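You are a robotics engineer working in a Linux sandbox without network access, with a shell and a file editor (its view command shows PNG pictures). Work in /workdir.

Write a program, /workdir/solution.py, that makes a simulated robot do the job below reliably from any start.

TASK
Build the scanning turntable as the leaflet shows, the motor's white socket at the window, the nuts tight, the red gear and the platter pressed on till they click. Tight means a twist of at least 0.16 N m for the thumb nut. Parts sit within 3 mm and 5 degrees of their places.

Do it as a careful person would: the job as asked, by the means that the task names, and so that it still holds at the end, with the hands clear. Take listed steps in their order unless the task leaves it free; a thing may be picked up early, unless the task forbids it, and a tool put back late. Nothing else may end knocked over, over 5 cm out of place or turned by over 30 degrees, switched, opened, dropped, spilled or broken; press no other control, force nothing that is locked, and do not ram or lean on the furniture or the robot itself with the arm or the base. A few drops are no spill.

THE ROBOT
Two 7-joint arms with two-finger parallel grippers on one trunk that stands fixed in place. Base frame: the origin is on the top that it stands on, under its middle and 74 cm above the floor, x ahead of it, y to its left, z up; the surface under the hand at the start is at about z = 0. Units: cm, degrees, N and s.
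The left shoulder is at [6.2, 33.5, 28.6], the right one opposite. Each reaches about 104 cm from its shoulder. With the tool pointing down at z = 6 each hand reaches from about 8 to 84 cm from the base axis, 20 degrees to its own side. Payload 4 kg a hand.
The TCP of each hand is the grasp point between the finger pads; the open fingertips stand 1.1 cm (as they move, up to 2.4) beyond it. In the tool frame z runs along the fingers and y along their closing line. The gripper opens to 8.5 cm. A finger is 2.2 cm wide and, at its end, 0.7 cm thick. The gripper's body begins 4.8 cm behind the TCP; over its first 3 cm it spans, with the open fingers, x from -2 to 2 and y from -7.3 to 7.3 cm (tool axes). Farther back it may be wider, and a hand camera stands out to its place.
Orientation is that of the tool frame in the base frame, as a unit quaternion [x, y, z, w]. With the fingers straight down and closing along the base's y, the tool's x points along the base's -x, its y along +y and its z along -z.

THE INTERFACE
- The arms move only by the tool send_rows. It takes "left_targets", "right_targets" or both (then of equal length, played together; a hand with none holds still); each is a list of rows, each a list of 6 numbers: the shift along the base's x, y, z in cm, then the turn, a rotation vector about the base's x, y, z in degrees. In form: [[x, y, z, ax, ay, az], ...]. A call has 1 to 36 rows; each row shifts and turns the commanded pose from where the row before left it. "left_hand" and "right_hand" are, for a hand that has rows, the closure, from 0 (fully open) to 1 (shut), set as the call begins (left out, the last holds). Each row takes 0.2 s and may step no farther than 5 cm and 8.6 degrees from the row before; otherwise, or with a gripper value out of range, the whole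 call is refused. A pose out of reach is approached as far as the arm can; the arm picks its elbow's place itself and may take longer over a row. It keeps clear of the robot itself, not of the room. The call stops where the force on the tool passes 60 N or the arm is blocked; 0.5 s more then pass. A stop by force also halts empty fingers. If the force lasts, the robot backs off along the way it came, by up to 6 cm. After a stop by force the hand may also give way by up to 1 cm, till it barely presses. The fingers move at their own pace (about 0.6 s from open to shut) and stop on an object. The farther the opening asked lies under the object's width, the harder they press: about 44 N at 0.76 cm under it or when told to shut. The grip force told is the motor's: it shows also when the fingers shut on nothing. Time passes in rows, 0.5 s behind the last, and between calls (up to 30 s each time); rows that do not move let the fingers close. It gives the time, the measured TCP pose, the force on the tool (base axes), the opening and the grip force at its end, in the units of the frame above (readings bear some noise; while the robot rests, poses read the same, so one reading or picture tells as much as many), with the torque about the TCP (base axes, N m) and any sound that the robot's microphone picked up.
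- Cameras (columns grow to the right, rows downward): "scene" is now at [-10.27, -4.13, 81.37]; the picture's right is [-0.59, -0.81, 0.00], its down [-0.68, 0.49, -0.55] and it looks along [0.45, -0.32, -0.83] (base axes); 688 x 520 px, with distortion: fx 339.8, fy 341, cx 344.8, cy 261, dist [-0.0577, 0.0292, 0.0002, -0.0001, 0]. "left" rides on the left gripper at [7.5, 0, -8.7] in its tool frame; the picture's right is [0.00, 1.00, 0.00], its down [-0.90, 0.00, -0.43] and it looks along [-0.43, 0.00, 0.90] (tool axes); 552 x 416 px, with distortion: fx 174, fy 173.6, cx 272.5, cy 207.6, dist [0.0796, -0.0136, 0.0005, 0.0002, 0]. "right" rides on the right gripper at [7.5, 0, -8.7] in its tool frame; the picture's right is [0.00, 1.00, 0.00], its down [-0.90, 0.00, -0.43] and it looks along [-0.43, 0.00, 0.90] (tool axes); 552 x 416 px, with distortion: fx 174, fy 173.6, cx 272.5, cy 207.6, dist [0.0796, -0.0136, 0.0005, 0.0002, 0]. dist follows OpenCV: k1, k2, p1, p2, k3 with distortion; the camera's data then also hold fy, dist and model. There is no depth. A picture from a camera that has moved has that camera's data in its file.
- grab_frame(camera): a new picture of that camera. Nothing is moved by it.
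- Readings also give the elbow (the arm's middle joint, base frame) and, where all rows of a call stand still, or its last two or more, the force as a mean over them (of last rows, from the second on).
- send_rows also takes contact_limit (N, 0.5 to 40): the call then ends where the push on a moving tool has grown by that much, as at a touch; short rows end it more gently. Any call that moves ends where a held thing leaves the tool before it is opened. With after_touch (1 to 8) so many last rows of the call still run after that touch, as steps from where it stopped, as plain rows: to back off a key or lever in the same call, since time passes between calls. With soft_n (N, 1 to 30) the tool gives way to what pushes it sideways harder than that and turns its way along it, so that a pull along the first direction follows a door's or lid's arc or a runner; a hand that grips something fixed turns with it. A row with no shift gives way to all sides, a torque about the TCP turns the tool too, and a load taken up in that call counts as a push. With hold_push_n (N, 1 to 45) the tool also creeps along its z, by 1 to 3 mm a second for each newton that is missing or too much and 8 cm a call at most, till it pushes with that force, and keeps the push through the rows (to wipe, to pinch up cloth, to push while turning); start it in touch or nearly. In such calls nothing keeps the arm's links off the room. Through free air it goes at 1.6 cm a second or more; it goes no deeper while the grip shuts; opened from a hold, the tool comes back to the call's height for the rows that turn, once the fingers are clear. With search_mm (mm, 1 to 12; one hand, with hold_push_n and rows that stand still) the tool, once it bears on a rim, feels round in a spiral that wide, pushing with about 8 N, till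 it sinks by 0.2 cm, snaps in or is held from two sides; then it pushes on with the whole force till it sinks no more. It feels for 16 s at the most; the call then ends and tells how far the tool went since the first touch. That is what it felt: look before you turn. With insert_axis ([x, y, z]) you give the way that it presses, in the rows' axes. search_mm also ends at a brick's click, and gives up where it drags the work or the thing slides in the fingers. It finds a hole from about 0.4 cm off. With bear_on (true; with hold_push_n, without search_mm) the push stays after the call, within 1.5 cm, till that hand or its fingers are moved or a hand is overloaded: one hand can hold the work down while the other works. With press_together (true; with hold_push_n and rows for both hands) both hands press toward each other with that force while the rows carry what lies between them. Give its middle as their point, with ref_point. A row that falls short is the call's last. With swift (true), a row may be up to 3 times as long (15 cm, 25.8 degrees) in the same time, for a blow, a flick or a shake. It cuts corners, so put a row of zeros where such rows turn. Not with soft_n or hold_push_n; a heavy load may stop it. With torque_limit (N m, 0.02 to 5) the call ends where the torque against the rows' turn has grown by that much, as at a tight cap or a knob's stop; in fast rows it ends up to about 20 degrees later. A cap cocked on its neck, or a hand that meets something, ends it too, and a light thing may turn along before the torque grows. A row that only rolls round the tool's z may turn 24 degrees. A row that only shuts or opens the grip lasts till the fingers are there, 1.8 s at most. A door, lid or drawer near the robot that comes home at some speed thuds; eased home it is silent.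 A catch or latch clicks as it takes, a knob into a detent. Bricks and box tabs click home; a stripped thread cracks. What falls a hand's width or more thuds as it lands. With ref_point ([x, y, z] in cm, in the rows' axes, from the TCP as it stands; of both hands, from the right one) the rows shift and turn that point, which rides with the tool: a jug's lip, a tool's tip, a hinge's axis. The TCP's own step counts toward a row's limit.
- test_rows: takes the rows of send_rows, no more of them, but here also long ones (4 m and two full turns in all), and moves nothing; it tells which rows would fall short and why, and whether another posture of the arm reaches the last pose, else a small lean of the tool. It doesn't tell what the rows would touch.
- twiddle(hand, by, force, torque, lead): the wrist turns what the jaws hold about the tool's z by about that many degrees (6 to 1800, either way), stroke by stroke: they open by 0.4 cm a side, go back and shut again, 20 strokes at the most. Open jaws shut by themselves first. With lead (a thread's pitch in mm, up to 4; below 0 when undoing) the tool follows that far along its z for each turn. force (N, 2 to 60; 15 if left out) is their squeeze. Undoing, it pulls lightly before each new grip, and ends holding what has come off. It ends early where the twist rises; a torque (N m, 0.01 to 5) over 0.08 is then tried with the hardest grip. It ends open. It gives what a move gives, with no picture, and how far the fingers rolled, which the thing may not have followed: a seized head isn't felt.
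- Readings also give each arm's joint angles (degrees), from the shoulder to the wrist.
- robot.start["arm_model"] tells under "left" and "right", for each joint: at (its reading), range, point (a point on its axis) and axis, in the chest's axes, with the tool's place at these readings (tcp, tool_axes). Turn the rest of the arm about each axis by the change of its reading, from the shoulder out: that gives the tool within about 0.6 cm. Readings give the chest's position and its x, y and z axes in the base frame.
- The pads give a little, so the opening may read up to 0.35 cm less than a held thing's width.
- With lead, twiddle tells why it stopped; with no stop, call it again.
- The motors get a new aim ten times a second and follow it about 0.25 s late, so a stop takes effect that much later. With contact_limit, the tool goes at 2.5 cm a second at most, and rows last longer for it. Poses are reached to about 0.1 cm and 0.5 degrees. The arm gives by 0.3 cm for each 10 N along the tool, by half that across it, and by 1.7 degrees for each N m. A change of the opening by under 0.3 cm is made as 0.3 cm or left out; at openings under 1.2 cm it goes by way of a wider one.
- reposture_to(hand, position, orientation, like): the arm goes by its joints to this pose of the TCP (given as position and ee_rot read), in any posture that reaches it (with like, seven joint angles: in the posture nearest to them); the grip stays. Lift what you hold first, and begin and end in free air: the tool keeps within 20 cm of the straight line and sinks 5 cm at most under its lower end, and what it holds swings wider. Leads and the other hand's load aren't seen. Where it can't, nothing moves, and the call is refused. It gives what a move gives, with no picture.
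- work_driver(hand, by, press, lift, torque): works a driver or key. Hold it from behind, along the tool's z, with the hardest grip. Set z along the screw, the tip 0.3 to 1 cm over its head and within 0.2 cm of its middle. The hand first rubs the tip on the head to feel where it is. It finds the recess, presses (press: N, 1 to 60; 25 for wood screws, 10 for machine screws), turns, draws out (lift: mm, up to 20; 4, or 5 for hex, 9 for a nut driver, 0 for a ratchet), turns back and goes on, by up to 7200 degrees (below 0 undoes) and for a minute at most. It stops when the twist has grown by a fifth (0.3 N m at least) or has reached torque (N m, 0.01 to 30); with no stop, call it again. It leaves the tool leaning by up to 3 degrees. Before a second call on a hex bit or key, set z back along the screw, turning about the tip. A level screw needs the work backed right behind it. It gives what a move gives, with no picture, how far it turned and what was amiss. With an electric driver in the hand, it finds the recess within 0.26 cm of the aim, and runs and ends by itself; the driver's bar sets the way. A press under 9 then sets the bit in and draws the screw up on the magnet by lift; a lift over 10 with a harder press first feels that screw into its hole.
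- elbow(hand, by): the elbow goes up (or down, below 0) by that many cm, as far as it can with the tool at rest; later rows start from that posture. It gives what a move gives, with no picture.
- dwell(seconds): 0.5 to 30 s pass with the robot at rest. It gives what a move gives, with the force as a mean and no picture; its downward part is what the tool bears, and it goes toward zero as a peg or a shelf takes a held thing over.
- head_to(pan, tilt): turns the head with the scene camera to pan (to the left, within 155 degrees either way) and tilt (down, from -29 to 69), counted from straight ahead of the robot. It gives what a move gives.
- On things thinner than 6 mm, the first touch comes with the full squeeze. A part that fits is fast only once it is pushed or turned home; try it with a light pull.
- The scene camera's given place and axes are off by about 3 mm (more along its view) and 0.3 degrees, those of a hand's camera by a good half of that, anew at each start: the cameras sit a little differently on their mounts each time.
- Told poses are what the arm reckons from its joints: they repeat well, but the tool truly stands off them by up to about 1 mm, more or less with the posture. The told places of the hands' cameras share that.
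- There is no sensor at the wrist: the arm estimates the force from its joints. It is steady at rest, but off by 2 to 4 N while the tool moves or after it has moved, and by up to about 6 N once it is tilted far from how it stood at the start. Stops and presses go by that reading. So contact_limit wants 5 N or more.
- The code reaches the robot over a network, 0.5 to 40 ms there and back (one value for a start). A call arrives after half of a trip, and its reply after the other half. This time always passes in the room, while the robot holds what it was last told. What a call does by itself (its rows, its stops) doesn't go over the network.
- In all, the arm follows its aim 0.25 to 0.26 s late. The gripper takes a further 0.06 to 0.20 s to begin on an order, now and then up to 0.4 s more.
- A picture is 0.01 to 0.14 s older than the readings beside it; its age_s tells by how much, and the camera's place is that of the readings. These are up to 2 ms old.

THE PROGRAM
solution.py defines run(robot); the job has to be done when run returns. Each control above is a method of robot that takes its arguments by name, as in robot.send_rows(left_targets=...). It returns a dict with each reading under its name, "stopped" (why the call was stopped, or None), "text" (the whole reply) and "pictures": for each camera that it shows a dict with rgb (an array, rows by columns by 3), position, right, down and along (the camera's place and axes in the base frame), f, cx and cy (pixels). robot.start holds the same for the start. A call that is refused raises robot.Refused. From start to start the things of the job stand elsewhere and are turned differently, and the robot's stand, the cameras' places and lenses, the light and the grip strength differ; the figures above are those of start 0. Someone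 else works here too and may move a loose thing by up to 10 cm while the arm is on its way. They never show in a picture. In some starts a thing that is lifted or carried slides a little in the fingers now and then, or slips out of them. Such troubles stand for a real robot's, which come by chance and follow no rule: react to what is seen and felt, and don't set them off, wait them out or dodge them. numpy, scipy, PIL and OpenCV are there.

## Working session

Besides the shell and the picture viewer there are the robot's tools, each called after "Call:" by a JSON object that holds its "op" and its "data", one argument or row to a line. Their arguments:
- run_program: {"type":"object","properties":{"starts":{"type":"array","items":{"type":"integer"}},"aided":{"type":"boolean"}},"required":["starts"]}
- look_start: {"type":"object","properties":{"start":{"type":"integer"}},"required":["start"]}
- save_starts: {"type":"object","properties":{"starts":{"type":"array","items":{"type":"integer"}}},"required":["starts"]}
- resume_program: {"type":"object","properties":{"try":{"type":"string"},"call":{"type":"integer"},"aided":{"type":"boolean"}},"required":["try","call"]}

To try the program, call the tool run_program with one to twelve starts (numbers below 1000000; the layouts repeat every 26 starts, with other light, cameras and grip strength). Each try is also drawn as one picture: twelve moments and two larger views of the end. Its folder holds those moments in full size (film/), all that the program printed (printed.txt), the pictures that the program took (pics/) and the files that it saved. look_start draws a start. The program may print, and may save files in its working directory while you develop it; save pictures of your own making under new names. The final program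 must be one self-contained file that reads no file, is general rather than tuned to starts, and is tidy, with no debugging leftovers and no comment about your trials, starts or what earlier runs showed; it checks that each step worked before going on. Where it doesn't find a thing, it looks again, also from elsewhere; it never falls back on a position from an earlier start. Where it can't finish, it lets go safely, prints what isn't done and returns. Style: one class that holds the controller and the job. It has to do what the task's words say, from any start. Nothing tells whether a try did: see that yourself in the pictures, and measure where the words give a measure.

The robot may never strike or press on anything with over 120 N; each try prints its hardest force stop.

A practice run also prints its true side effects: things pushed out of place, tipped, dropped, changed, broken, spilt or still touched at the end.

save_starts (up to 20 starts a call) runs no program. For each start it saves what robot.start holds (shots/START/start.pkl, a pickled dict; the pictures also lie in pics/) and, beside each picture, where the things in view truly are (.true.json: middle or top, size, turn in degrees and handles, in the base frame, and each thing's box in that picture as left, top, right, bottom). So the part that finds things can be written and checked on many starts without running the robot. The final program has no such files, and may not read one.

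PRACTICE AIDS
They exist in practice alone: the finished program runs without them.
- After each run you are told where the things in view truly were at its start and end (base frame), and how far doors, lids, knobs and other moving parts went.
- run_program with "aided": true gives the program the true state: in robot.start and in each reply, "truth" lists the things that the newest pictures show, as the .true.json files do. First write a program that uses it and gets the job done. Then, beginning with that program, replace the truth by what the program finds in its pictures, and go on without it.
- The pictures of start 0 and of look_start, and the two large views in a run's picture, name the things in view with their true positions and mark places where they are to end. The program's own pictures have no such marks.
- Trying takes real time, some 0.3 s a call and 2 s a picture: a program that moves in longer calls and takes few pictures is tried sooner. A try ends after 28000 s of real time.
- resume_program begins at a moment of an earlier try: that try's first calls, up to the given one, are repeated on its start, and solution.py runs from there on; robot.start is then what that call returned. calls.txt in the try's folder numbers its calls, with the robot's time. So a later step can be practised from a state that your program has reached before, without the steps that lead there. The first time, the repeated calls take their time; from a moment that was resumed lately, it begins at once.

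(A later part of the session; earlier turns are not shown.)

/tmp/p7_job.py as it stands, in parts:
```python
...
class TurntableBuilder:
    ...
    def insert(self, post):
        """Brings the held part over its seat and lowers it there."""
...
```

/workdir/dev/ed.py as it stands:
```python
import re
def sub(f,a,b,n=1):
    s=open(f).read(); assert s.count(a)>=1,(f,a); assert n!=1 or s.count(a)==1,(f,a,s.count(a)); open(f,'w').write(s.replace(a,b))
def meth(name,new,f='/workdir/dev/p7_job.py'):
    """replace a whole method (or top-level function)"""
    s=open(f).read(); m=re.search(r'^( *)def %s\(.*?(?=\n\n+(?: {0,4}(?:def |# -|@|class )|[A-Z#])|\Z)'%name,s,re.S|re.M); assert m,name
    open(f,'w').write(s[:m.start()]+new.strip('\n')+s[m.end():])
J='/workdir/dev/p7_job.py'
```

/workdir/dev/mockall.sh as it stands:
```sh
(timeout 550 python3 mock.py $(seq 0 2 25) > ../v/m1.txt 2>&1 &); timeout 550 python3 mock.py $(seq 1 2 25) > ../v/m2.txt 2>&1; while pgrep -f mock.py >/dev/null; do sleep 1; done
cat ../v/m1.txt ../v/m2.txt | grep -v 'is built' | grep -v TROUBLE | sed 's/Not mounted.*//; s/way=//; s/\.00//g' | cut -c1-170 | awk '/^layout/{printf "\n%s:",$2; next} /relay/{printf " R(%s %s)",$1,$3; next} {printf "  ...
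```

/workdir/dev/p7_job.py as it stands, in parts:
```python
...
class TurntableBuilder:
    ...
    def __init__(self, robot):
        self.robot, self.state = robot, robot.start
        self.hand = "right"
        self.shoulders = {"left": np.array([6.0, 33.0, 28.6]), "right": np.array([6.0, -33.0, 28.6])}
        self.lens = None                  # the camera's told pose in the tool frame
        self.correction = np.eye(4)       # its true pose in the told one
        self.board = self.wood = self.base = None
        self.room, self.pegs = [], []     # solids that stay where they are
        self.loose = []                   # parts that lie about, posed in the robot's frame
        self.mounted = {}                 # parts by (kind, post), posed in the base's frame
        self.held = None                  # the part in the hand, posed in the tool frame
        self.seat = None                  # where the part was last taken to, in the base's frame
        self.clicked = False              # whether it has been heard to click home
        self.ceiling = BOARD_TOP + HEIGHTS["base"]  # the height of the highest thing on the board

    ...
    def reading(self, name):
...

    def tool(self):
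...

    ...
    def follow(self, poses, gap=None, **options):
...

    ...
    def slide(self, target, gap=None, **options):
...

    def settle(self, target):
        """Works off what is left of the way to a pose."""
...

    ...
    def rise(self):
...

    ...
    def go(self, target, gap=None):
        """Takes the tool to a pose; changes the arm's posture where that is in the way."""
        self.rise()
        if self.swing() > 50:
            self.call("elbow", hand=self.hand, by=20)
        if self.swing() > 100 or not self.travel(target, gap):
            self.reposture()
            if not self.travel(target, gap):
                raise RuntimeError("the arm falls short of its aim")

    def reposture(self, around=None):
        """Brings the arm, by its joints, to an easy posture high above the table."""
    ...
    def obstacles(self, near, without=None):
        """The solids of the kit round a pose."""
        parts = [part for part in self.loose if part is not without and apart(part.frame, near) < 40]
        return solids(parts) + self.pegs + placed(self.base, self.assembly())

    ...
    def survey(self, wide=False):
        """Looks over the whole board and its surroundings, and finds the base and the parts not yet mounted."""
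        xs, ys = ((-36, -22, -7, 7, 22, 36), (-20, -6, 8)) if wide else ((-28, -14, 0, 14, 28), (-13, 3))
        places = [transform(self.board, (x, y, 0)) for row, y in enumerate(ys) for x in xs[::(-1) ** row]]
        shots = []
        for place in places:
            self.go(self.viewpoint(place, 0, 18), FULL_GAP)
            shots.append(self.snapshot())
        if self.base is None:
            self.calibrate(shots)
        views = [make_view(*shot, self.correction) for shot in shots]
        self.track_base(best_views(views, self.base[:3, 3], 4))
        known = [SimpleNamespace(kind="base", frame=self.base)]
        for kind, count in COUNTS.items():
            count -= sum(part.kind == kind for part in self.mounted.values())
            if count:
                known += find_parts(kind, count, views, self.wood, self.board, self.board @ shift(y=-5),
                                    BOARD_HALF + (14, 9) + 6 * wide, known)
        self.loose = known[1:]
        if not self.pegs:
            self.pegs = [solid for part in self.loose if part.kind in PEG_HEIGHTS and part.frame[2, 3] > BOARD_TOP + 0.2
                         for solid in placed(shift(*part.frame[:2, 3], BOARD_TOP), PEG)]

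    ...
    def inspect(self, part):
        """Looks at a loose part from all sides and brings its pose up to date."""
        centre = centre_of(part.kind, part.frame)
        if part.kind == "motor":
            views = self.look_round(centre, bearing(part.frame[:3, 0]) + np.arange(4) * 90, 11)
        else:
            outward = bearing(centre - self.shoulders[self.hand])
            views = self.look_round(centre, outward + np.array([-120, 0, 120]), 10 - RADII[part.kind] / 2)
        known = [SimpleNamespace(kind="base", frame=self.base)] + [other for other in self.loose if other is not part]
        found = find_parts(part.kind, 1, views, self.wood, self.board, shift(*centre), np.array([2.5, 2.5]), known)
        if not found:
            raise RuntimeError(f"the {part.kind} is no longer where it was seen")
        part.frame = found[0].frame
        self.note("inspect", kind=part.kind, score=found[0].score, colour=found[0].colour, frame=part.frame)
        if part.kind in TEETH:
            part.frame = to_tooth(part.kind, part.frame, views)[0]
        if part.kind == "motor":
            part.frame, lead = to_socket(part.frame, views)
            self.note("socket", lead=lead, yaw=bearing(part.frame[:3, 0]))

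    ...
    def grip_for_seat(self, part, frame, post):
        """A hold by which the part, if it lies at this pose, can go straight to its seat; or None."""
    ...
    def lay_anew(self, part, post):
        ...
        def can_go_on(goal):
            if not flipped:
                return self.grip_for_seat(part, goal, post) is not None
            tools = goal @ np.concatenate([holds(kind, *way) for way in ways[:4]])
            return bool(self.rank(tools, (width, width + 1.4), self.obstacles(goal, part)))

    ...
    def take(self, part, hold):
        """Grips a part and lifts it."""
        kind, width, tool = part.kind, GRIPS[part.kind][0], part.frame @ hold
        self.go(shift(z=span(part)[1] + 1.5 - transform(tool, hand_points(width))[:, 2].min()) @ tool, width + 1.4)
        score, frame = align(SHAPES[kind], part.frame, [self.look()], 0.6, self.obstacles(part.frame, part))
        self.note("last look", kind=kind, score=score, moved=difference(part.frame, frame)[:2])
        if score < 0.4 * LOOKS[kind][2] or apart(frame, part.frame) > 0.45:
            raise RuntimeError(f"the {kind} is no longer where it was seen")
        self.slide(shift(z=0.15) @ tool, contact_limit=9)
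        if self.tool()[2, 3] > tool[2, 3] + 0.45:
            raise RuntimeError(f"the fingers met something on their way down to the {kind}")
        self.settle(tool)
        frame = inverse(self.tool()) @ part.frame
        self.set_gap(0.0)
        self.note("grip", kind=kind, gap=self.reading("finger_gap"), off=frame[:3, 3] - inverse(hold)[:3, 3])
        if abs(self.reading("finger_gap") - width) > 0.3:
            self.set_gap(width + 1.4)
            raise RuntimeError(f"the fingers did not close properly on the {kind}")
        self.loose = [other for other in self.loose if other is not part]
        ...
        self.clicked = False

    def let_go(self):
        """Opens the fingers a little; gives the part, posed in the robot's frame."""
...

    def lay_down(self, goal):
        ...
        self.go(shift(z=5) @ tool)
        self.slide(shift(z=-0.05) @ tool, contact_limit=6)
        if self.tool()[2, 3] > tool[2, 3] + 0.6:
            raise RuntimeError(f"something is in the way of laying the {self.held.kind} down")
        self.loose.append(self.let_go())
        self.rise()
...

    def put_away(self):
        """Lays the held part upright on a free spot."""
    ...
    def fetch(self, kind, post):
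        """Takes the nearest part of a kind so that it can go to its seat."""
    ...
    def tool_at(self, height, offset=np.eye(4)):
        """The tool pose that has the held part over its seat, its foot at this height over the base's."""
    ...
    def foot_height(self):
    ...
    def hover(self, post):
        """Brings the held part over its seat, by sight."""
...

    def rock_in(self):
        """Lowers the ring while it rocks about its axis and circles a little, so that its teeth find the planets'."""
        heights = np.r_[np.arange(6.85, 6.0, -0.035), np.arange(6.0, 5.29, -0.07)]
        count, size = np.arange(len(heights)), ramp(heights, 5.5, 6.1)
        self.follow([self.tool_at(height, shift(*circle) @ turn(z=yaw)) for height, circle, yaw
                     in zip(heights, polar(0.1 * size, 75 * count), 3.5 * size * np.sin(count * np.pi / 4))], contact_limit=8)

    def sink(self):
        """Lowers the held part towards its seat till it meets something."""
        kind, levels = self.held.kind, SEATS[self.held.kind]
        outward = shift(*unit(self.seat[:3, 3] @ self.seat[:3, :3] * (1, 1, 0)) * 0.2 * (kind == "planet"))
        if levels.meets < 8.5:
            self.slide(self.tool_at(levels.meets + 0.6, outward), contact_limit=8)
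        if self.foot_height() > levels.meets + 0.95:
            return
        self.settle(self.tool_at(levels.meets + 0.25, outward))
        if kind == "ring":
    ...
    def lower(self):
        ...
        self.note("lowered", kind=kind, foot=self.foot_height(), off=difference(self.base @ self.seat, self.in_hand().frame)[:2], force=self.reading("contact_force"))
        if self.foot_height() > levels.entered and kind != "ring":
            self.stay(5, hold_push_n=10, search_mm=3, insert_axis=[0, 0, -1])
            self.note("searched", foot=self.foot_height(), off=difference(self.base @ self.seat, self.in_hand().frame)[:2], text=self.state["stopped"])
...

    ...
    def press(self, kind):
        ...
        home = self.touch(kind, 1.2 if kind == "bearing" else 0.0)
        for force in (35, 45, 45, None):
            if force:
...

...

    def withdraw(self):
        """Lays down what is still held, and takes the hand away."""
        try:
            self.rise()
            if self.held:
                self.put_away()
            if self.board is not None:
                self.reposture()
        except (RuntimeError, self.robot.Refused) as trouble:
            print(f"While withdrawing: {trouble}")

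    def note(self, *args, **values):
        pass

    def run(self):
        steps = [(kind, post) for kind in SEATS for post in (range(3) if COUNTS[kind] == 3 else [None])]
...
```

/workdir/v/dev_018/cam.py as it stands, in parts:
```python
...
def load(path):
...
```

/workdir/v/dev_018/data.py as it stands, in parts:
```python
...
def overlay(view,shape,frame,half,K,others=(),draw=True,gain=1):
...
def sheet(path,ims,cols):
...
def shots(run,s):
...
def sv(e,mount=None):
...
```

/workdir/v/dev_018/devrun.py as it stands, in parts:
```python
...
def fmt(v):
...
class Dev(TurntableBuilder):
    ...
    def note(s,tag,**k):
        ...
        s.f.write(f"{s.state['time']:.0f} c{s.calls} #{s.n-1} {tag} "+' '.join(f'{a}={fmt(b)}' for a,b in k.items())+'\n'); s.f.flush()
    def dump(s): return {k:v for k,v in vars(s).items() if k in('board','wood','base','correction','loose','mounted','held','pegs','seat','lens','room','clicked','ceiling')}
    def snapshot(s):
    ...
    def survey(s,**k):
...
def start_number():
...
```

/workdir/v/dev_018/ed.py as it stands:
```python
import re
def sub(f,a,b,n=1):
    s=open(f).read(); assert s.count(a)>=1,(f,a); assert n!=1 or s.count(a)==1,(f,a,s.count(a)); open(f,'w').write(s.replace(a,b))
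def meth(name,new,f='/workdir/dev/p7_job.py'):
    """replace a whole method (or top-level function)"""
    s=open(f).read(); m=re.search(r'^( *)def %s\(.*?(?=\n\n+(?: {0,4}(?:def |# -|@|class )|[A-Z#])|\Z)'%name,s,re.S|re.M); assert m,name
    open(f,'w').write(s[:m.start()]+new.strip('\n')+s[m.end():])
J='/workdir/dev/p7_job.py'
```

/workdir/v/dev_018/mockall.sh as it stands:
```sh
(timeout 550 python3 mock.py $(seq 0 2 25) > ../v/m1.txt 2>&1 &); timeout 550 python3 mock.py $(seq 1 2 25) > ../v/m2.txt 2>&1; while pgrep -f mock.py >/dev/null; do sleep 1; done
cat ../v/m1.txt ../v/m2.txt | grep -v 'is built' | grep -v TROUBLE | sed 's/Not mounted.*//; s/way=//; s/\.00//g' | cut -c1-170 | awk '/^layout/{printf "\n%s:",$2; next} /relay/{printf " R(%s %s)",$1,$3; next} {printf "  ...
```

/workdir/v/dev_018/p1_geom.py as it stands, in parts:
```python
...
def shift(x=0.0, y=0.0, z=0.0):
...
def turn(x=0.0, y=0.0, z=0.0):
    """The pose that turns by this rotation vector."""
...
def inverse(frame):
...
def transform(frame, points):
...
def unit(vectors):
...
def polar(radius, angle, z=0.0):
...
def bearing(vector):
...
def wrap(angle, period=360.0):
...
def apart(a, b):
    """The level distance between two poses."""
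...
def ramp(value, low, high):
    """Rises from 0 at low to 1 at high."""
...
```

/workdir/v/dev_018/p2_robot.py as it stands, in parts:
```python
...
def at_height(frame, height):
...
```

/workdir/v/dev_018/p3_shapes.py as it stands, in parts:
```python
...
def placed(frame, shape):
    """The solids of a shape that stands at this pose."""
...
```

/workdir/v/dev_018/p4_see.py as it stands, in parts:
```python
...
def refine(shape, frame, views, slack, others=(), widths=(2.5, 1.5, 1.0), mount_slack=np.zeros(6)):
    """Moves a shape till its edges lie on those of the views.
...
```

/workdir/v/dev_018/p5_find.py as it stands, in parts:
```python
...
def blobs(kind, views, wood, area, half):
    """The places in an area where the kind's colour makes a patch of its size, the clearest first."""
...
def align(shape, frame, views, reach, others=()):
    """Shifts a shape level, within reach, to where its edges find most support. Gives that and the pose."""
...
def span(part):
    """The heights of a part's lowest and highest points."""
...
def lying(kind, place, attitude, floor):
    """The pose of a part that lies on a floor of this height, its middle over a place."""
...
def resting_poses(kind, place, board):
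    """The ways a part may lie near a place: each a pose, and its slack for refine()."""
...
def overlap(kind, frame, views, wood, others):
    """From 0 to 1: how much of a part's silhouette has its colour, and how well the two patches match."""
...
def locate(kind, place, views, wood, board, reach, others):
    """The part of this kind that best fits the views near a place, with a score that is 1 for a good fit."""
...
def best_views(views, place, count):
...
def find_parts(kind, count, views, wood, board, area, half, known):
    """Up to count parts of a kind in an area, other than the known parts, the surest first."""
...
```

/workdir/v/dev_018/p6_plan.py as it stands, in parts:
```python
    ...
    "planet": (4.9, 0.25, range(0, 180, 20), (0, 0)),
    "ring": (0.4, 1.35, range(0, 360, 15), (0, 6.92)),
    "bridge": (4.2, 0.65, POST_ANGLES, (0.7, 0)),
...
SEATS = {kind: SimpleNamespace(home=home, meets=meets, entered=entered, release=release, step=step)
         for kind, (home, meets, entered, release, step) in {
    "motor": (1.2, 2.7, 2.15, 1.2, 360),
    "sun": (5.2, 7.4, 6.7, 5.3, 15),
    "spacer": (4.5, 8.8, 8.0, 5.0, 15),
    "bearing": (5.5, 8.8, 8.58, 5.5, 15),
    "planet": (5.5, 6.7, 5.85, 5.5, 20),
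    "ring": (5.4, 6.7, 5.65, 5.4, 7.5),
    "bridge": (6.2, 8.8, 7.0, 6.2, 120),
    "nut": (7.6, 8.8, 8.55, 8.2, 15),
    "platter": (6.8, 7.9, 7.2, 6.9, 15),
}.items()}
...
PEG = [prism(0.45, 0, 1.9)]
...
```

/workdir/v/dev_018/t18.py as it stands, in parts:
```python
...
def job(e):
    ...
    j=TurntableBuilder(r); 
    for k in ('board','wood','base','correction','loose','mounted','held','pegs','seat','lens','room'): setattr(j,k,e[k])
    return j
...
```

View /tmp/a.png

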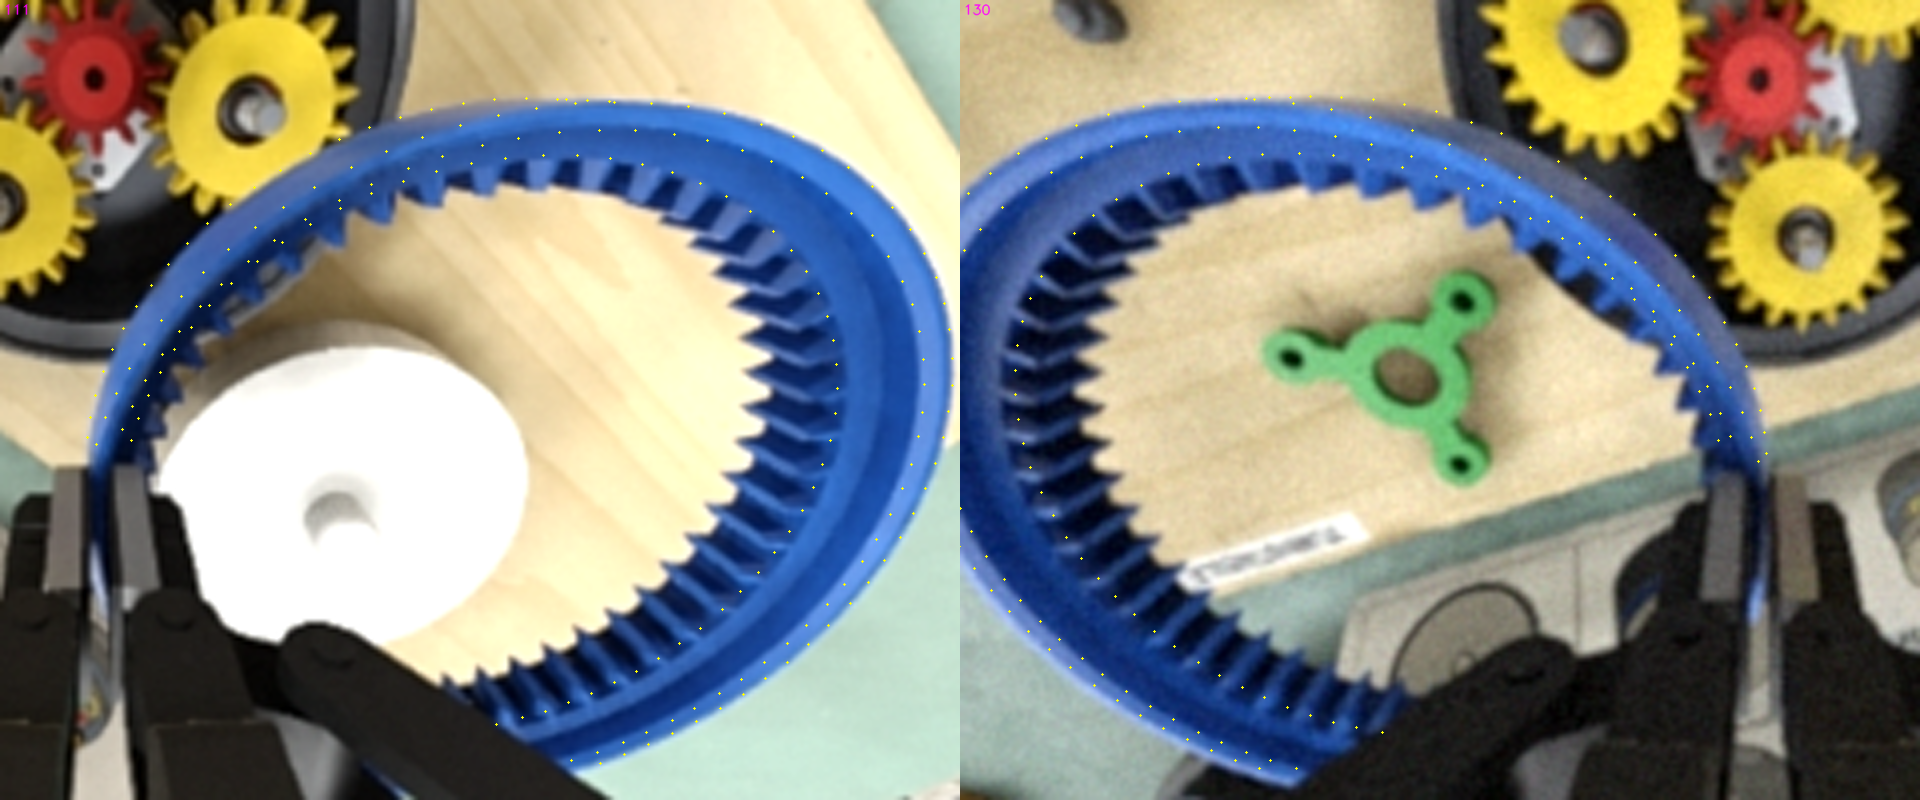

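```bash
cd /workdir/dev; cat > e1.py <<'E'
from ed import *
sub(J,'''        self.slide(shift(z=0.15) @ tool, contact_limit=9)
        if self.tool()[2, 3] > tool[2, 3] + 0.45:
            raise RuntimeError(f"the fingers met something on their way down to the {kind}")
        self.settle(tool)
''','''        self.slide(shift(z=0.3) @ tool, contact_limit=9)
        if self.tool()[2, 3] > tool[2, 3] + 0.6:
            raise RuntimeError(f"the fingers met something on their way down to the {kind}")
        self.settle(shift(z=0.3 * (kind == "ring")) @ tool)
        if kind == "ring":  # its wall is low, so the inner finger goes right down onto its teeth
            self.slide(shift(z=-0.25) @ tool, contact_limit=5)
''')
sub('p6_plan.py','"ring": (0.4, 1.35,','"ring": (0.4, 1.2,')
sub('p6_plan.py','"platter": (6.8, 7.9, 7.2,','"platter": (6.8, 7.9, 7.3,')
sub(J,'''        self.slide(shift(z=-0.05) @ tool, contact_limit=6)
        if self.tool()[2, 3] > tool[2, 3] + 0.6:
            raise''','''        self.slide(shift(z=-0.05 - 0.5 * self.held.slid) @ tool, contact_limit=6)
        if self.tool()[2, 3] > tool[2, 3] + 1.3:
            self.fixtures += placed(goal, SHAPES[self.held.kind])
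            raise''')
sub(J,'''        self.room, self.pegs = [], []     # solids that stay where they are
''','''        self.room = []                    # the solids of the furniture and of the robot's own feet
        self.fixtures = []                # those of the pegs, and of whatever else was met on the board
''')
sub(J,'self.pegs +','self.fixtures +')
sub(J,'''        if not self.pegs:
            self.pegs = [solid for part in self.loose if part.kind in PEG_HEIGHTS and part.frame[2, 3] > BOARD_TOP + 0.2
                         for solid in placed(shift(*part.frame[:2, 3], BOARD_TOP), PEG)]''','''        if not self.fixtures:
            self.fixtures = [solid for part in self.loose if part.kind in PEG_HEIGHTS and part.frame[2, 3] > BOARD_TOP + 0.2
                             for solid in placed(shift(*part.frame[:2, 3], BOARD_TOP), PEG)]''')
sub(J,'''            if count:
                known += find_parts(kind, count, views, self.wood, self.board, self.board @ shift(y=-5),
                                    BOARD_HALF + (14, 9) + 6 * wide, known)
''','''            doubts = [part.frame for part in self.doubted[-2:] if part.kind == kind]
            if count:
                found = find_parts(kind, count + len(doubts), views, self.wood, self.board, self.board @ shift(y=-1),
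                                   BOARD_HALF + (14 + 6 * wide, 6.5), known)
                known += sorted(found, key=lambda part: sum(apart(part.frame, place) < 2 for place in doubts))[:count]
''')
sub(J,'''        if not found:
            raise RuntimeError(f"the {part.kind} is no''','''        if not found:
            self.doubted.append(part)
            raise RuntimeError(f"the {part.kind} is no''')
sub(J,'''        self.mounted = {}  ''','''        self.doubted = []                 # such parts that a closer look did not bear out
        self.mounted = {}  ''')
sub(J,'''        for force in (35, 45, 45, None):''','''        for force in (25, 33, 39, 45, 45, None):''')
sub(J,'''            self.rise()
            if self.held:
                self.put_away()
            if self.board is not None:
                self.reposture()
        except (RuntimeError, self.robot.Refused) as trouble:
            print(f"While withdrawing: {trouble}")''','''            self.rise()
            if self.held:
                self.put_away()
            if self.board is not None:
                self.reposture()
        except (RuntimeError, self.robot.Refused) as trouble:
            print(f"While withdrawing: {trouble}")''')
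sub('devrun.py',"'held','pegs',","'held','fixtures','doubted',")
sub('t18.py',"'held','pegs','seat','lens','room'): setattr(j,k,e[k])","'held','seat','lens','room'): setattr(j,k,e[k])\n    j.fixtures=e.get('pegs') or e.get('fixtures') or []")
E
python e1.py; grep -n pegs *.py | cut -c1-100; cat >> devrun.py <<'E'
def states(run,start):
    out=[]
    with open(f'/workdir/runs/{run:03d}_start{start}/states.pkl','rb') as f:
        while True:
            try: out.append(pickle.load(f))
            except EOFError: return out
def resumed(cls,robot,run,start,step):
    d=cls(robot); st=next(x for x in states(run,start) if x['step']==step)
    for k,v in st.items():
        if k not in('step','call'): setattr(d,'fixtures' if k=='pegs' else k,v)
    d.calls=st['call']; return d
class Ring2(Dev):
    def rec(s,tag):
        s.snapshot(); T={t['name']:t for t in s.truth}; r=T.get('ring gear'); b=T.get('turntable base')
        top=r['foot_top_z'][1]; ok=top<8.95
        s.line+=f" | {tag} f{s.foot_height():.2f} z{r['foot_top_z'][0]:.1f}-{top:.1f} t{r['tilt']} F{fmt(s.F).replace('0 ',' ')}"+(f" e{fmt((r['centre']-np.array(b['centre']))[:2]).replace('0 ',' ')}" if b and tag=='A' else '')
        return ok
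    def circle(s,r,amp,force,n=24):
        h=s.foot_height(); k=np.arange(1,n+1); z=np.minimum(1,np.minimum(k,n-k)/2)
        s.follow([s.tool_at(h,shift(*c)@turn(z=y)) for c,y in zip(polar(r*z,60*k),amp*z*np.sin(k*2*np.pi/8))],hold_push_n=force); s.F=s.reading('contact_force')
    def trial(s,t):
        rng=np.random.default_rng(t); s.hover(None); seat=s.seat
        mag=(0,0,.15)[t%3]; yaw=(0,3.75,0)[t%3]; s.seat=seat@shift(*polar(mag,rng.uniform(0,360)))@turn(z=yaw)
        g=wrap(bearing((inverse(s.base)@s.tool_at(6))[:3,3])-90,120)
        s.line=f"T{t} mag{mag} yaw{yaw} grip{g:.0f}"
        s.slide(s.tool_at(7.3),contact_limit=8); s.settle(s.tool_at(6.95))
        s.slide(s.tool_at(5.35),contact_limit=6); s.F=s.reading('contact_force'); ok=s.rec('A')
        for tag,a in (('B',(.1,0,6)),('C',(.18,1.5,6)),('D',(.12,4,6)),('E',(.22,4,10))):
            if not ok: s.circle(*a); ok=s.rec(tag)
        s.note(s.line+(' OK' if ok else ' FAIL')); s.seat=seat; s.slide(shift(z=1.8)@s.tool(),contact_limit=8)
    def go_on(s,n):
        for t in range(n):
            try:
                if not s.held: s.fetch('ring',None)
                s.trial(t)
            except RuntimeError as e:
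                s.note('TROUBLE',what=str(e)); s.rise()
                if s.held: s.put_away()
                else: s.survey()
E
python - <<'E'
import sys; sys.path.insert(0,'/workdir/dev')
import devrun
for s in (78,80,98,81): print(s,[(x['step'],x['call']) for x in devrun.states(18,s) if x['step'][0] in('ring','bridge')])
E
cat > ../solution.py <<'E'
import sys,os; sys.path.insert(0,'/workdir/dev')
import devrun
def run(robot):
    d=devrun.resumed(devrun.Ring2,robot,18,devrun.start_number(),('ring',None)); d.go_on(15)
E
sed -n 470,477p ../runs/018_start78/calls.txt
```

```text
e1.py:21:sub(J,'''        self.room, self.pegs = [], []     # solids that stay where they are
e1.py:23:        self.fixtures = []                # those of the pegs, and of whatever else was met
e1.py:25:sub(J,'self.pegs +','self.fixtures +')
e1.py:26:sub(J,'''        if not self.pegs:
e1.py:27:            self.pegs = [solid for part in self.loose if part.kind in PEG_HEIGHTS and part.
e1.py:60:sub('devrun.py',"'held','pegs',","'held','fixtures','doubted',")
e1.py:61:sub('t18.py',"'held','pegs','seat','lens','room'): setattr(j,k,e[k])","'held','seat','lens'
mock.py:51:            if k in PEG_HEIGHTS: s.pegs+=placed(shift(*T[:2,3],1.2),PEG)
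p7_job.py:19:        self.fixtures = []                # those of the pegs, and of whatever else was
t18.py:8:    j.fixtures=e.get('pegs') or e.get('fixtures') or []
78 [(('ring', None), 475)]
80 [(('ring', None), 478), (('bridge', None), 834)]
98 [(('ring', None), 527), (('bridge', None), 853)]
81 [(('ring', None), 495), (('bridge', None), 973)]
470 541.0 s send_rows
471 542.1 s send_rows
472 543.9 s send_rows
473 544.2 s grab_frame
474 545.5 s send_rows
475 545.8 s grab_frame
476 549.6 s send_rows
477 549.9 s grab_frame
```

```bash
cd /workdir/dev; sed -i 's/s\.pegs+=/s.fixtures+=/' mock.py
```

```text
(no output)
```

Call:
{"op": "resume_program", "data": {
  "try": "018_start78",
  "call": 475,
  "aided": true
}}

```text
start 78: the program ran to its end; ended at 1090 s after 424 calls; force stops 0; side effects: tt ring is still touched; picture: runs/019_start78/film.png
truly, at the start (base frame, cm): turntable base middle [46.7, -16.7, 5.6], turned 0.0 degrees; turntable motor middle [34.5, -28.7, 4.3], turned 90.0 degrees; nylon spacer middle [59.2, -28.7, 2.1], turned 0.0 degrees; planet bearing middle [64.5, -28.7, 2.4], turned 0.0 degrees; planet gear middle [78.0, -32.7, 1.8], turned -118.0 degrees; nylon spacer middle [59.2, -23.9, 2.1], turned 0.0 degrees; planet bearing middle [64.5, -23.9, 2.4], turned 0.0 degrees; planet gear middle [71.7, -20.6, 1.8], turned 0.0 degrees; nylon spacer middle [59.2, -19.1, 2.1], turned 0.0 degrees; planet bearing middle [64.5, -19.1, 2.4], turned 0.0 degrees; planet gear middle [73.1, -9.9, 1.8], turned 90.0 degrees; ring gear middle [21.0, -25.5, 2.3], turned 0.0 degrees; gear bridge middle [61.7, -10.6, 1.9], turned 0.0 degrees; sun gear middle [34.9, -22.2, 2.6], turned 0.0 degrees; thumb nut middle [34.9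, -36.7, 0.7], turned 65.0 degrees; thumb nut middle [45.1, -28.3, 1.9], turned -177.0 degrees
truly, at the end (base frame, cm): turntable base middle [45.8, -15.5, 5.6], turned -4.0 degrees; turntable motor middle [45.8, -15.7, 5.5], turned -5.0 degrees; nylon spacer middle [48.9, -17.5, 6.2], turned 107.0 degrees; planet bearing middle [48.9, -17.5, 7.1], turned 119.0 degrees; planet gear middle [48.9, -17.5, 7.3], turned -103.0 degrees; nylon spacer middle [42.5, -17.1, 6.2], turned -4.0 degrees; planet bearing middle [42.5, -17.1, 7.1], turned 3.0 degrees; planet gear middle [46.0, -11.7, 7.3], turned -80.0 degrees; nylon spacer middle [46.1, -11.7, 6.2], turned -79.0 degrees; planet bearing middle [46.0, -11.7, 7.0], turned -95.0 degrees; planet gear middle [42.5, -17.1, 7.3], turned 77.0 degrees; ring gear middle [45.7, -15.4, 8.7], turned -122.0 degrees; gear bridge middle [61.7, -10.6, 1.9], turned 0.0 degrees; sun gear middle [45.8, -15.4, 7.8], turned -35.0 degrees; thumb nut middle [34.9, -36.7, 0.7], turned 65.0 degrees; thumb nut middle [45.1, -28.3, 1.9], turned -177.0 degrees
```

```bash
cd /workdir; grep -v " base \| teeth \| held \| elbow " runs/019_start78/notes.txt | cut -d' ' -f3- | cut -c1-330
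```

```text
#2 inspect kind=ring score=1.02 colour=0.93 frame=[20.98 -25.48 1.20 yaw0.0 tilt0] true=d[0.02 -0.02 0.05]tilt0yaw0.0
#2 relay way=[-6.00 0.00 0.00] pick=[27.60 -23.45 4.99 yaw-75.1 tilt174] put=[29.19 -25.90 4.99 yaw-75.0 tilt174]
#3 last look kind=ring score=0.55 moved=[-0.10 0.00]
#3 grip kind=ring gap=0.40 off=[0.01 -0.01 0.06]
#6 inspect kind=ring score=1.05 colour=0.94 frame=[22.58 -27.90 1.20 yaw0.0 tilt0] true=d[0.12 0.00 0.05]tilt0yaw-1.0
#7 last look kind=ring score=0.55 moved=[-0.10 0.00]
#7 grip kind=ring gap=0.36 off=[0.04 -0.01 0.13]
#11 T0 mag0 yaw0 grip-45 | A f5.66 z6.7-9.0 t1 F[-0.9 1.5 -0.70] e[0.0 0.10] | B f5.35 z6.6-8.7 t0 F[0.2 -2.1 4.50] OK 
#18 T1 mag0 yaw3.75 grip-42 | A f6.60 z7.7-9.9 t0 F[-2.5 2.1 -1.10] e[-0.1 0.10] | B f6.37 z7.5-9.8 t1 F[-0.7 -1.4 4.60] | C f6.33 z7.3-9.7 t1 F[0.1 -0.8 4.60] | D f6.05 z6.4-9.6 t3 F[-1.5 -1.1 4.90] | E f5.42 z6.6-8.8 t0 F[-6.4 0.0 13.10] OK 
#25 T2 mag0.15 yaw0 grip-44 | A f6.50 z7.3-9.9 t2 F[-0.2 0.2 0.50] e[0.1 0.20] | B f6.39 z7.4-9.8 t1 F[1.1 -1.0 5.10] | C f6.40 z7.5-9.8 t1 F[-0.8 -0.5 3.70] | D f6.36 z7.6-9.7 t0 F[1.0 -0.2 7.50] | E f5.75 z6.6-9.9 t4 F[-1.6 -1.4 8.70] FAIL 
#32 T3 mag0 yaw0 grip-43 | A f5.94 z6.7-9.8 t4 F[-1.2 2.5 0.70] e[0.0 0.10] | B f5.76 z6.5-9.9 t4 F[-0.6 1.4 5.00] | C f5.64 z6.4-10.0 t5 F[-1.6 -0.2 6.10] | D f5.40 z6.5-9.3 t2 F[-2.3 -1.8 6.30] | E f5.40 z6.5-9.1 t1 F[-5.4 1.4 14.00] FAIL 
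#33 TROUBLE what=the ring has slid in the fingers
#36 inspect kind=ring score=1.06 colour=0.92 frame=[22.35 -27.91 1.20 yaw0.0 tilt0] true=d[0.15 0.01 0.05]tilt0yaw-1.0
#36 relay way=[-6.00 0.00 0.00] pick=[28.50 -24.74 4.99 yaw119.5 tilt174] put=[29.33 -26.40 4.99 yaw105.0 tilt174]
#37 last look kind=ring score=0.56 moved=[0.00 0.00]
#37 grip kind=ring gap=0.36 off=[0.02 0.01 0.10]
#40 inspect kind=ring score=1.04 colour=0.92 frame=[22.26 -28.02 1.20 yaw0.0 tilt0] true=d[0.14 0.02 0.05]tilt0yaw-15.0
#40 relay way=[-6.00 0.00 0.00] pick=[28.39 -24.81 4.99 yaw119.8 tilt174] put=[29.33 -26.40 4.99 yaw105.0 tilt174]
#41 last look kind=ring score=0.56 moved=[0.00 0.00]
#41 grip kind=ring gap=0.36 off=[-0.01 -0.03 0.10]
#44 inspect kind=ring score=1.02 colour=0.95 frame=[22.50 -27.91 1.20 yaw0.0 tilt0] true=d[0.10 0.01 0.05]tilt0yaw-30.0
#44 relay way=[-6.00 0.00 0.00] pick=[29.25 -26.38 4.99 yaw105.0 tilt174] put=[29.33 -26.40 4.99 yaw105.0 tilt174]
#45 last look kind=ring score=0.52 moved=[0.00 0.00]
#45 grip kind=ring gap=0.36 off=[-0.04 -0.02 0.08]
#48 inspect kind=ring score=1.04 colour=0.96 frame=[22.58 -27.92 1.20 yaw0.0 tilt0] true=d[0.12 0.02 0.05]tilt0yaw-30.0
#49 last look kind=ring score=0.54 moved=[0.00 0.00]
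#49 grip kind=ring gap=0.36 off=[-0.02 -0.01 0.11]
#52 T5 mag0.15 yaw0 grip-51 | A f5.43 z6.6-8.8 t0 F[1.3 0.8 1.80] e[0.0 0.10] OK 
#58 T6 mag0 yaw0 grip-50 | A f5.43 z6.5-9.0 t1 F[-0.5 -0.4 -0.30] e[0.0 0.10] | B f5.40 z6.5-9.0 t1 F[-2.4 -1.3 5.00] | C f5.39 z6.5-9.0 t1 F[-2.1 -1.5 3.60] | D f5.41 z6.6-8.7 t0 F[-5.1 -0.3 6.80] OK 
#65 T7 mag0 yaw3.75 grip-45 | A f6.31 z7.4-10.0 t2 F[-2.6 2.1 -0.30] e[0.0 0.10] | B f6.15 z7.2-10.0 t2 F[-1.7 1.6 5.30] | C f6.06 z7.2-9.9 t2 F[-0.8 1.6 4.60] | D f5.82 z6.9-9.5 t2 F[0.6 -2.6 3.60] | E f5.44 z6.6-8.7 t0 F[-6.8 0.2 12.50] OK 
#69 T8 mag0.15 yaw0 grip-45 | A f5.40 z6.6-9.1 t1 F[-1.0 0.3 3.60] e[0.1 0.10] | B f5.34 z6.6-8.8 t0 F[-2.9 2.5 5.00] OK 
#72 T9 mag0 yaw0 grip-46 | A f5.42 z6.6-8.8 t0 F[-0.7 1.3 0.00] e[0.0 0.00] OK 
#78 T10 mag0 yaw3.75 grip-43 | A f6.47 z7.6-9.9 t1 F[-1.7 2.4 -0.80] e[0.0 0.00] | B f6.30 z7.4-9.8 t1 F[-0.8 -0.6 5.00] | C f6.10 z7.2-10.0 t2 F[-0.2 -1.0 4.80] | D f5.37 z6.6-8.7 t0 F[-4.1 -0.5 7.00] OK 
#81 T11 mag0.15 yaw0 grip-45 | A f5.44 z6.6-8.8 t0 F[-1.7 2.7 2.80] e[0.0 0.00] OK 
#85 T12 mag0 yaw0 grip-46 | A f5.53 z6.5-9.2 t2 F[1.8 0.9 1.60] e[0.1 0.00] | B f5.42 z6.6-8.9 t1 F[1.1 -0.5 5.20] OK 
#92 T13 mag0 yaw3.75 grip-43 | A f6.38 z7.5-10.0 t1 F[0.4 1.0 0.10] e[-0.1 -0.10] | B f6.13 z7.2-9.9 t2 F[-0.5 -3.7 5.60] | C f6.08 z7.2-9.9 t2 F[-1.2 -4.3 3.80] | D f6.01 z7.1-10.0 t3 F[-4.1 -4.5 4.80] | E f5.40 z6.6-8.7 t0 F[-5.4 -0.3 12.20] OK 
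#99 T14 mag0.15 yaw0 grip-47 | A f6.23 z7.0-10.1 t3 F[-1.4 1.4 0.80] e[-0.1 0.10] | B f5.96 z6.8-9.9 t3 F[1.2 -0.1 5.30] | C f5.95 z6.5-9.9 t4 F[1.5 0.5 6.30] | D f5.72 z6.4-9.6 t3 F[1.6 2.2 2.90] | E f5.37 z6.6-8.7 t0 F[-4.9 -0.9 13.40] OK 
```

```bash
cd /workdir/dev; cat > e1.py <<'E'
from ed import *
meth('rock_in','''
    def rock_in(self):
        """Bears on the ring while it rocks about its axis and circles, ever wider, till its teeth have found the planets'."""
        count = np.arange(1, 25)
        size = ramp(np.minimum(count, 24 - count), 0, 2)
        for radius, angle, force in ((0.1, 2, 6), (0.14, 4, 8), (0.22, 4, 10), (0.22, 5, 10), (0.28, 5, 12), (0.2, 4, 10)):
            height = self.foot_height()
            is_down = height < SEATS["ring"].entered
            if is_down:  # once more, for the side away from the fingers
                radius, angle, force = 0.12, 4, 8
            self.follow([self.tool_at(height, shift(*circle) @ turn(z=yaw)) for circle, yaw
                         in zip(polar(radius * size, 60 * count), angle * size * np.sin(count * np.pi / 4))], hold_push_n=force)
            self.note("rocked", foot=self.foot_height(), force=self.reading("contact_force"))
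            if is_down:
                return
''')
sub(J,'''        if kind == "ring":
            return self.rock_in()
''','')
sub(J,'''        if self.foot_height() > levels.entered and kind != "ring":
''','''        if kind == "ring":
            if self.foot_height() < levels.meets + 0.2:
                self.rock_in()
        elif self.foot_height() > levels.entered:
''')
sub(J,'''            if not flipped:
                return self.grip_for_seat(part, goal, post) is not None
''','''            if not flipped:
                inward = unit((self.shoulders[self.hand] - goal[:3, 3]) * (1, 1, 0))
                return all(self.grip_for_seat(part, shift(*miss * inward) @ goal, post) is not None for miss in (0.5, 0))
''')
meth('withdraw','''
    def withdraw(self):
        """Lays down what is still held, at the last wherever it is, and takes the hand away."""
        for attempt in range(4):
            try:
                self.rise()
                if self.held and attempt < 3:
                    self.put_away()
                elif self.held:
                    self.slide(at_height(self.tool(), 2), contact_limit=6)
                    self.let_go()
                return self.reposture() if self.board is not None else None
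            except (RuntimeError, self.robot.Refused) as trouble:
                print(f"While withdrawing: {trouble}")
''')
sub('p6_plan.py','"ring": (5.4, 6.7, 5.65,','"ring": (5.4, 6.7, 5.6,')
E
python e1.py; (time bash mockall.sh) 2>&1 | tail -32 | cut -c1-200; cat > a.py <<'E'
from t18 import *
for run,s in ((18,86),(18,92),(18,107),(18,99),(18,98)):
    A=shots(run,s); e=A[16]; j=job(e); it=iter(A[:10]); j.go=lambda *a:None; j.viewpoint=lambda *a:None
    j.snapshot=lambda:(lambda x:(dict(x['pic'],rgb=cv2.imdecode(x['pic']['rgb'],1)),x['tool'],x['gap']))(next(it))
    j.survey(); print(s,' '.join(f"{p.score:.1f}/{p.colour:.1f}{devrun.fmt(inverse(j.board)@p.frame)}" for p in j.loose if p.kind=='nut'),len(j.loose))
E
python a.py
```

```text
0: R(ring [-6) pl6 pl6 ri6 250s cpu8
2: be6 pl6 pl12 218s cpu7
4: R(ring [12) ri12 265s cpu8
6: R(planet [-30) R(ring [12) pl9 ri12 nu6 nu28 267s cpu8
8: R(planet [-36) R(ring [12) R(nut [-48) pl17 ri12 nu42 270s cpu9
10: R(ring [12) pl12 pl6 ri12 269s cpu8
12: nut 2 ['joint'] 1 nu22 239s cpu8
14: R(planet [-30) R(ring [12) pl12 pl7 ri12 nu29 272s cpu9
16: R(ring [-6) pl6 pl6 pl6 ri6 nu27 256s cpu8
18: R(planet [-24) R(planet [-30) pl6 pl24 pl6 238s cpu9
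20: R(planet [18) pl6 254s cpu9
22: pl6 pl18 214s cpu8
24: R(ring [12) pl6 pl6 pl24 ri12 br6 254s cpu9
1: R(ring [-12) ring None ['joint'] 3 pl6 ri12 253s cpu8
3: R(planet [-30) R(ring [-12) R(nut [-54) pl12 pl8 ri12 nu12 nu36 282s cpu9
5: pl6 pl18 218s cpu7
7: R(planet [-42) R(ring [-12) ring None ['reach23.8', 'reach23.9', 'reach24.1'] 11 pl6 pl21 pl14 ri12 264s cpu9
9: R(ring [12) pl6 pl6 ri12 nu18 268s cpu8
11: R(planet [-60) pl6 pl31 230s cpu8
13: R(ring [12) pl12 ri12 252s cpu8
15: R(motor [6) motor None ['joint'] 1 R(ring [12) mo6 mo12 ri12 br6 260s cpu9
17: R(ring [12) pl12 pl20 ri12 br6 nu6 255s cpu8
19: R(motor [0) R(planet [-36) R(ring [12) R(nut [24) nut 0 ['reach23.2', 'reach23.7', 'reach23.9'] 10 mo6 pl11 ri12 nu24 nu28 nu27 282s cpu10
21: R(ring [12) R(nut [42) R(nut [-48) pl6 ri12 nu42 nu42 281s cpu10
23: R(ring [12) pl6 ri12 nu6 252s cpu11
25: R(ring [12) ri12 251s cpu10

real	1m55.143s
user	1m50.402s
sys	0m0.492s
86 1.2/1.0[7.53 -9.42 0.00 yaw-0.0 tilt0] 1.2/0.9[-8.78 -9.61 0.00 yaw-0.0 tilt0] 0.7/0.6[-3.19 -14.80 -0.00 yaw0.1 tilt90] 17
92 1.2/0.9[-0.64 -13.40 0.00 yaw0.1 tilt0] 0.7/0.9[-7.69 -15.37 -1.20 yaw0.1 tilt0] 16
107 1.1/0.9[6.64 -12.42 0.00 yaw1.6 tilt0] 1.1/1.0[-6.18 -11.04 0.00 yaw1.6 tilt0] 0.7/0.6[0.02 -14.50 0.00 yaw0.5 tilt90] 17Traceback (most recent call last):
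  File "/workdir/dev/a.py", line 3, in <module>
    A=shots(run,s); e=A[16]; j=job(e); it=iter(A[:10]); j.go=lambda *a:None; j.viewpoint=lambda *a:None
                      ~^^^^
IndexError: list index out of range
```

```bash
cd /workdir/dev; cat > a.py <<'E'
from t18 import *
A=shots(18,92); e=A[16]; V=[sv(x,e['correction']) for x in A[:10]]; B=e['board']; ims=[]
print([(t['centre'],t['tilt'],t['yaw']) for x in A[:10] for t in x['truth'] if 'nut' in t['name']][:2])
for c,pl in blobs('nut',V,e['wood'],B@shift(y=-1),BOARD_HALF+(14,6.5))[:9]:
    vs=best_views(V,pl,3); p=locate('nut',pl,vs,e['wood'],B,.95,placed(B,SHAPES['board'])); print(round(c,2),transform(inverse(B),pl).round(1),round(p.score,2),round(p.merit,2),devrun.fmt(p.frame))
    if transform(inverse(B),pl)[1]<-14: ims+=[overlay(v,SHAPES['nut'],p.frame,25,6,placed(B,SHAPES['board'])) for v in vs]
sheet('/tmp/a.png',ims,6)
E
python a.py
```

```text
[([37.3, -34.1, 1.0], 29, -162.0), ([44.3, -32.3, 1.9], 0, 70.0)]
0.89 [ -0.8 -13.5   1. ] 1.18 1.88 [44.23 -32.28 1.20 yaw0.0 tilt0]
0.86 [ -7.8 -15.2   1. ] 0.68 1.7 [37.20 -34.25 0.00 yaw0.0 tilt0]
0.58 [  9.5 -15.5   1. ] 0.45 1.2 [54.25 -34.97 0.00 yaw0.0 tilt0]
0.51 [ 33.5 -13.2   1. ] 0.37 1.08 [78.57 -33.19 1.20 yaw162.8 tilt90]
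0.49 [32.  6.  1.] 0.26 1.17 [76.18 -13.86 2.40 yaw160.9 tilt89]
0.49 [ 33.5 -10.8   1. ] 0.33 1.28 [79.70 -28.90 1.19 yaw-40.4 tilt90]
0.46 [31.   7.8  1. ] 0.28 1.02 [74.86 -12.03 2.40 yaw93.8 tilt90]
0.44 [24.3 -0.8  1. ] 0.27 1.04 [70.24 -18.53 2.40 yaw-0.8 tilt91]
0.44 [24.8 -3.5  1. ] 0.31 0.98 [69.00 -23.36 2.40 yaw154.0 tilt89]
```

View /tmp/a.png

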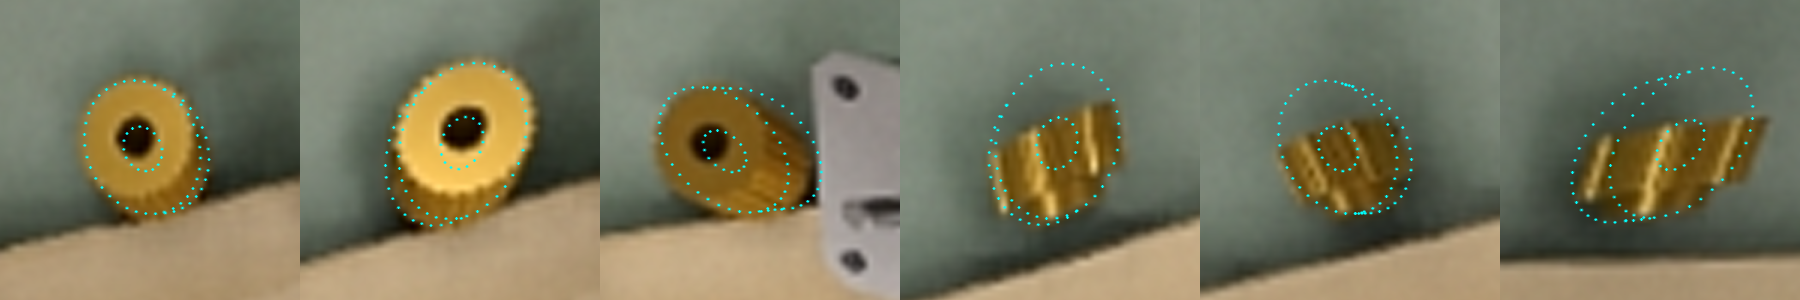

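```bash
cd /workdir/dev; cat > a.py <<'E'
from t18 import *
A=shots(18,92); e=A[16]; V=[sv(x,e['correction']) for x in A[:10]]; B=e['board']; O=placed(B,SHAPES['board'])
pl=transform(B,[9.5,-15.5,1]); vs=best_views(V,pl,3); R=[]; t0=time.time()
for f,sl in resting_poses('nut',pl,B):
    a,f=align(SHAPES['nut'],f,vs,.95,O); R.append((a,f,sl))
t1=time.time(); R=[(a,overlap('nut',f,vs,e['wood'],O)[1],f,sl) for a,f,sl in R]; print(len(R),t1-t0,time.time()-t1)
for a,o,f,sl in sorted(R,key=lambda r:-r[0]/.7-2*r[1])[:8]:
    g=f
    for _ in range(2): g,sc,_m=refine(SHAPES['nut'],g,vs,sl,O,(2,1.2))
    print(round(a/.7,2),round(o,2),devrun.fmt(f),'->',round(sc/.7,2),round(overlap('nut',g,vs,e['wood'],O)[1],2),devrun.fmt(g))
best=(0,)
for yaw in range(0,360,15):
  for tilt in (60,70,80,90,100,110,120):
    f=lying('nut',pl,turn(z=yaw)@turn(x=tilt),0); a,f=align(SHAPES['nut'],f,vs,.95,O)
    if a>.15:
        for _ in range(2): f,sc,_m=refine(SHAPES['nut'],f,vs,(.3,.2,.3,6,6,0),O,(2,1.2))
        o=overlap('nut',f,vs,e['wood'],O)[1]
        if sc/.7+2*o>best[0]: best=(sc/.7+2*o,sc/.7,o,f)
print(best[:3],devrun.fmt(best[3]),span(SimpleNamespace(kind='nut',frame=best[3])))
sheet('/tmp/a.png',[overlay(v,SHAPES['nut'],best[3],25,6,O,draw=d) for d in (0,1) for v in vs],6)
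E
python a.py
```

```text
20 0.2134542465209961 0.3851301670074463
0.24 0.77 [53.97 -33.74 1.20 yaw20.0 tilt90] -> 0.57 0.9 [54.13 -33.83 1.20 yaw4.6 tilt89]
0.27 0.73 [54.45 -35.21 1.20 yaw-160.0 tilt90] -> 0.28 0.75 [54.45 -35.25 1.20 yaw-159.4 tilt91]
0.46 0.62 [54.21 -34.87 0.00 yaw0.0 tilt0] -> 0.45 0.6 [54.25 -34.97 0.00 yaw0.0 tilt0]
0.2 0.71 [53.60 -34.18 1.20 yaw40.0 tilt90] -> 0.21 0.71 [53.61 -34.14 1.20 yaw39.4 tilt90]
0.2 0.67 [54.82 -34.18 1.20 yaw-40.0 tilt90] -> 0.22 0.67 [54.84 -34.17 1.20 yaw-34.7 tilt90]
0.25 0.65 [53.45 -34.36 1.20 yaw60.0 tilt90] -> 0.24 0.64 [53.37 -34.42 1.20 yaw59.0 tilt90]
0.39 0.58 [54.05 -34.87 1.40 yaw0.0 tilt180] -> 0.39 0.56 [54.13 -34.98 1.40 yaw0.0 tilt180]
0.2 0.63 [54.82 -34.93 1.20 yaw-140.0 tilt90] -> 0.19 0.61 [54.90 -34.85 1.20 yaw-137.4 tilt91]
(np.float64(2.3939876853120863), np.float64(0.6040798798516749), np.float64(0.8949539027302057)) [54.14 -33.81 1.23 yaw4.4 tilt89] (np.float64(0.0382896518490452), np.float64(2.445200017033087))
```

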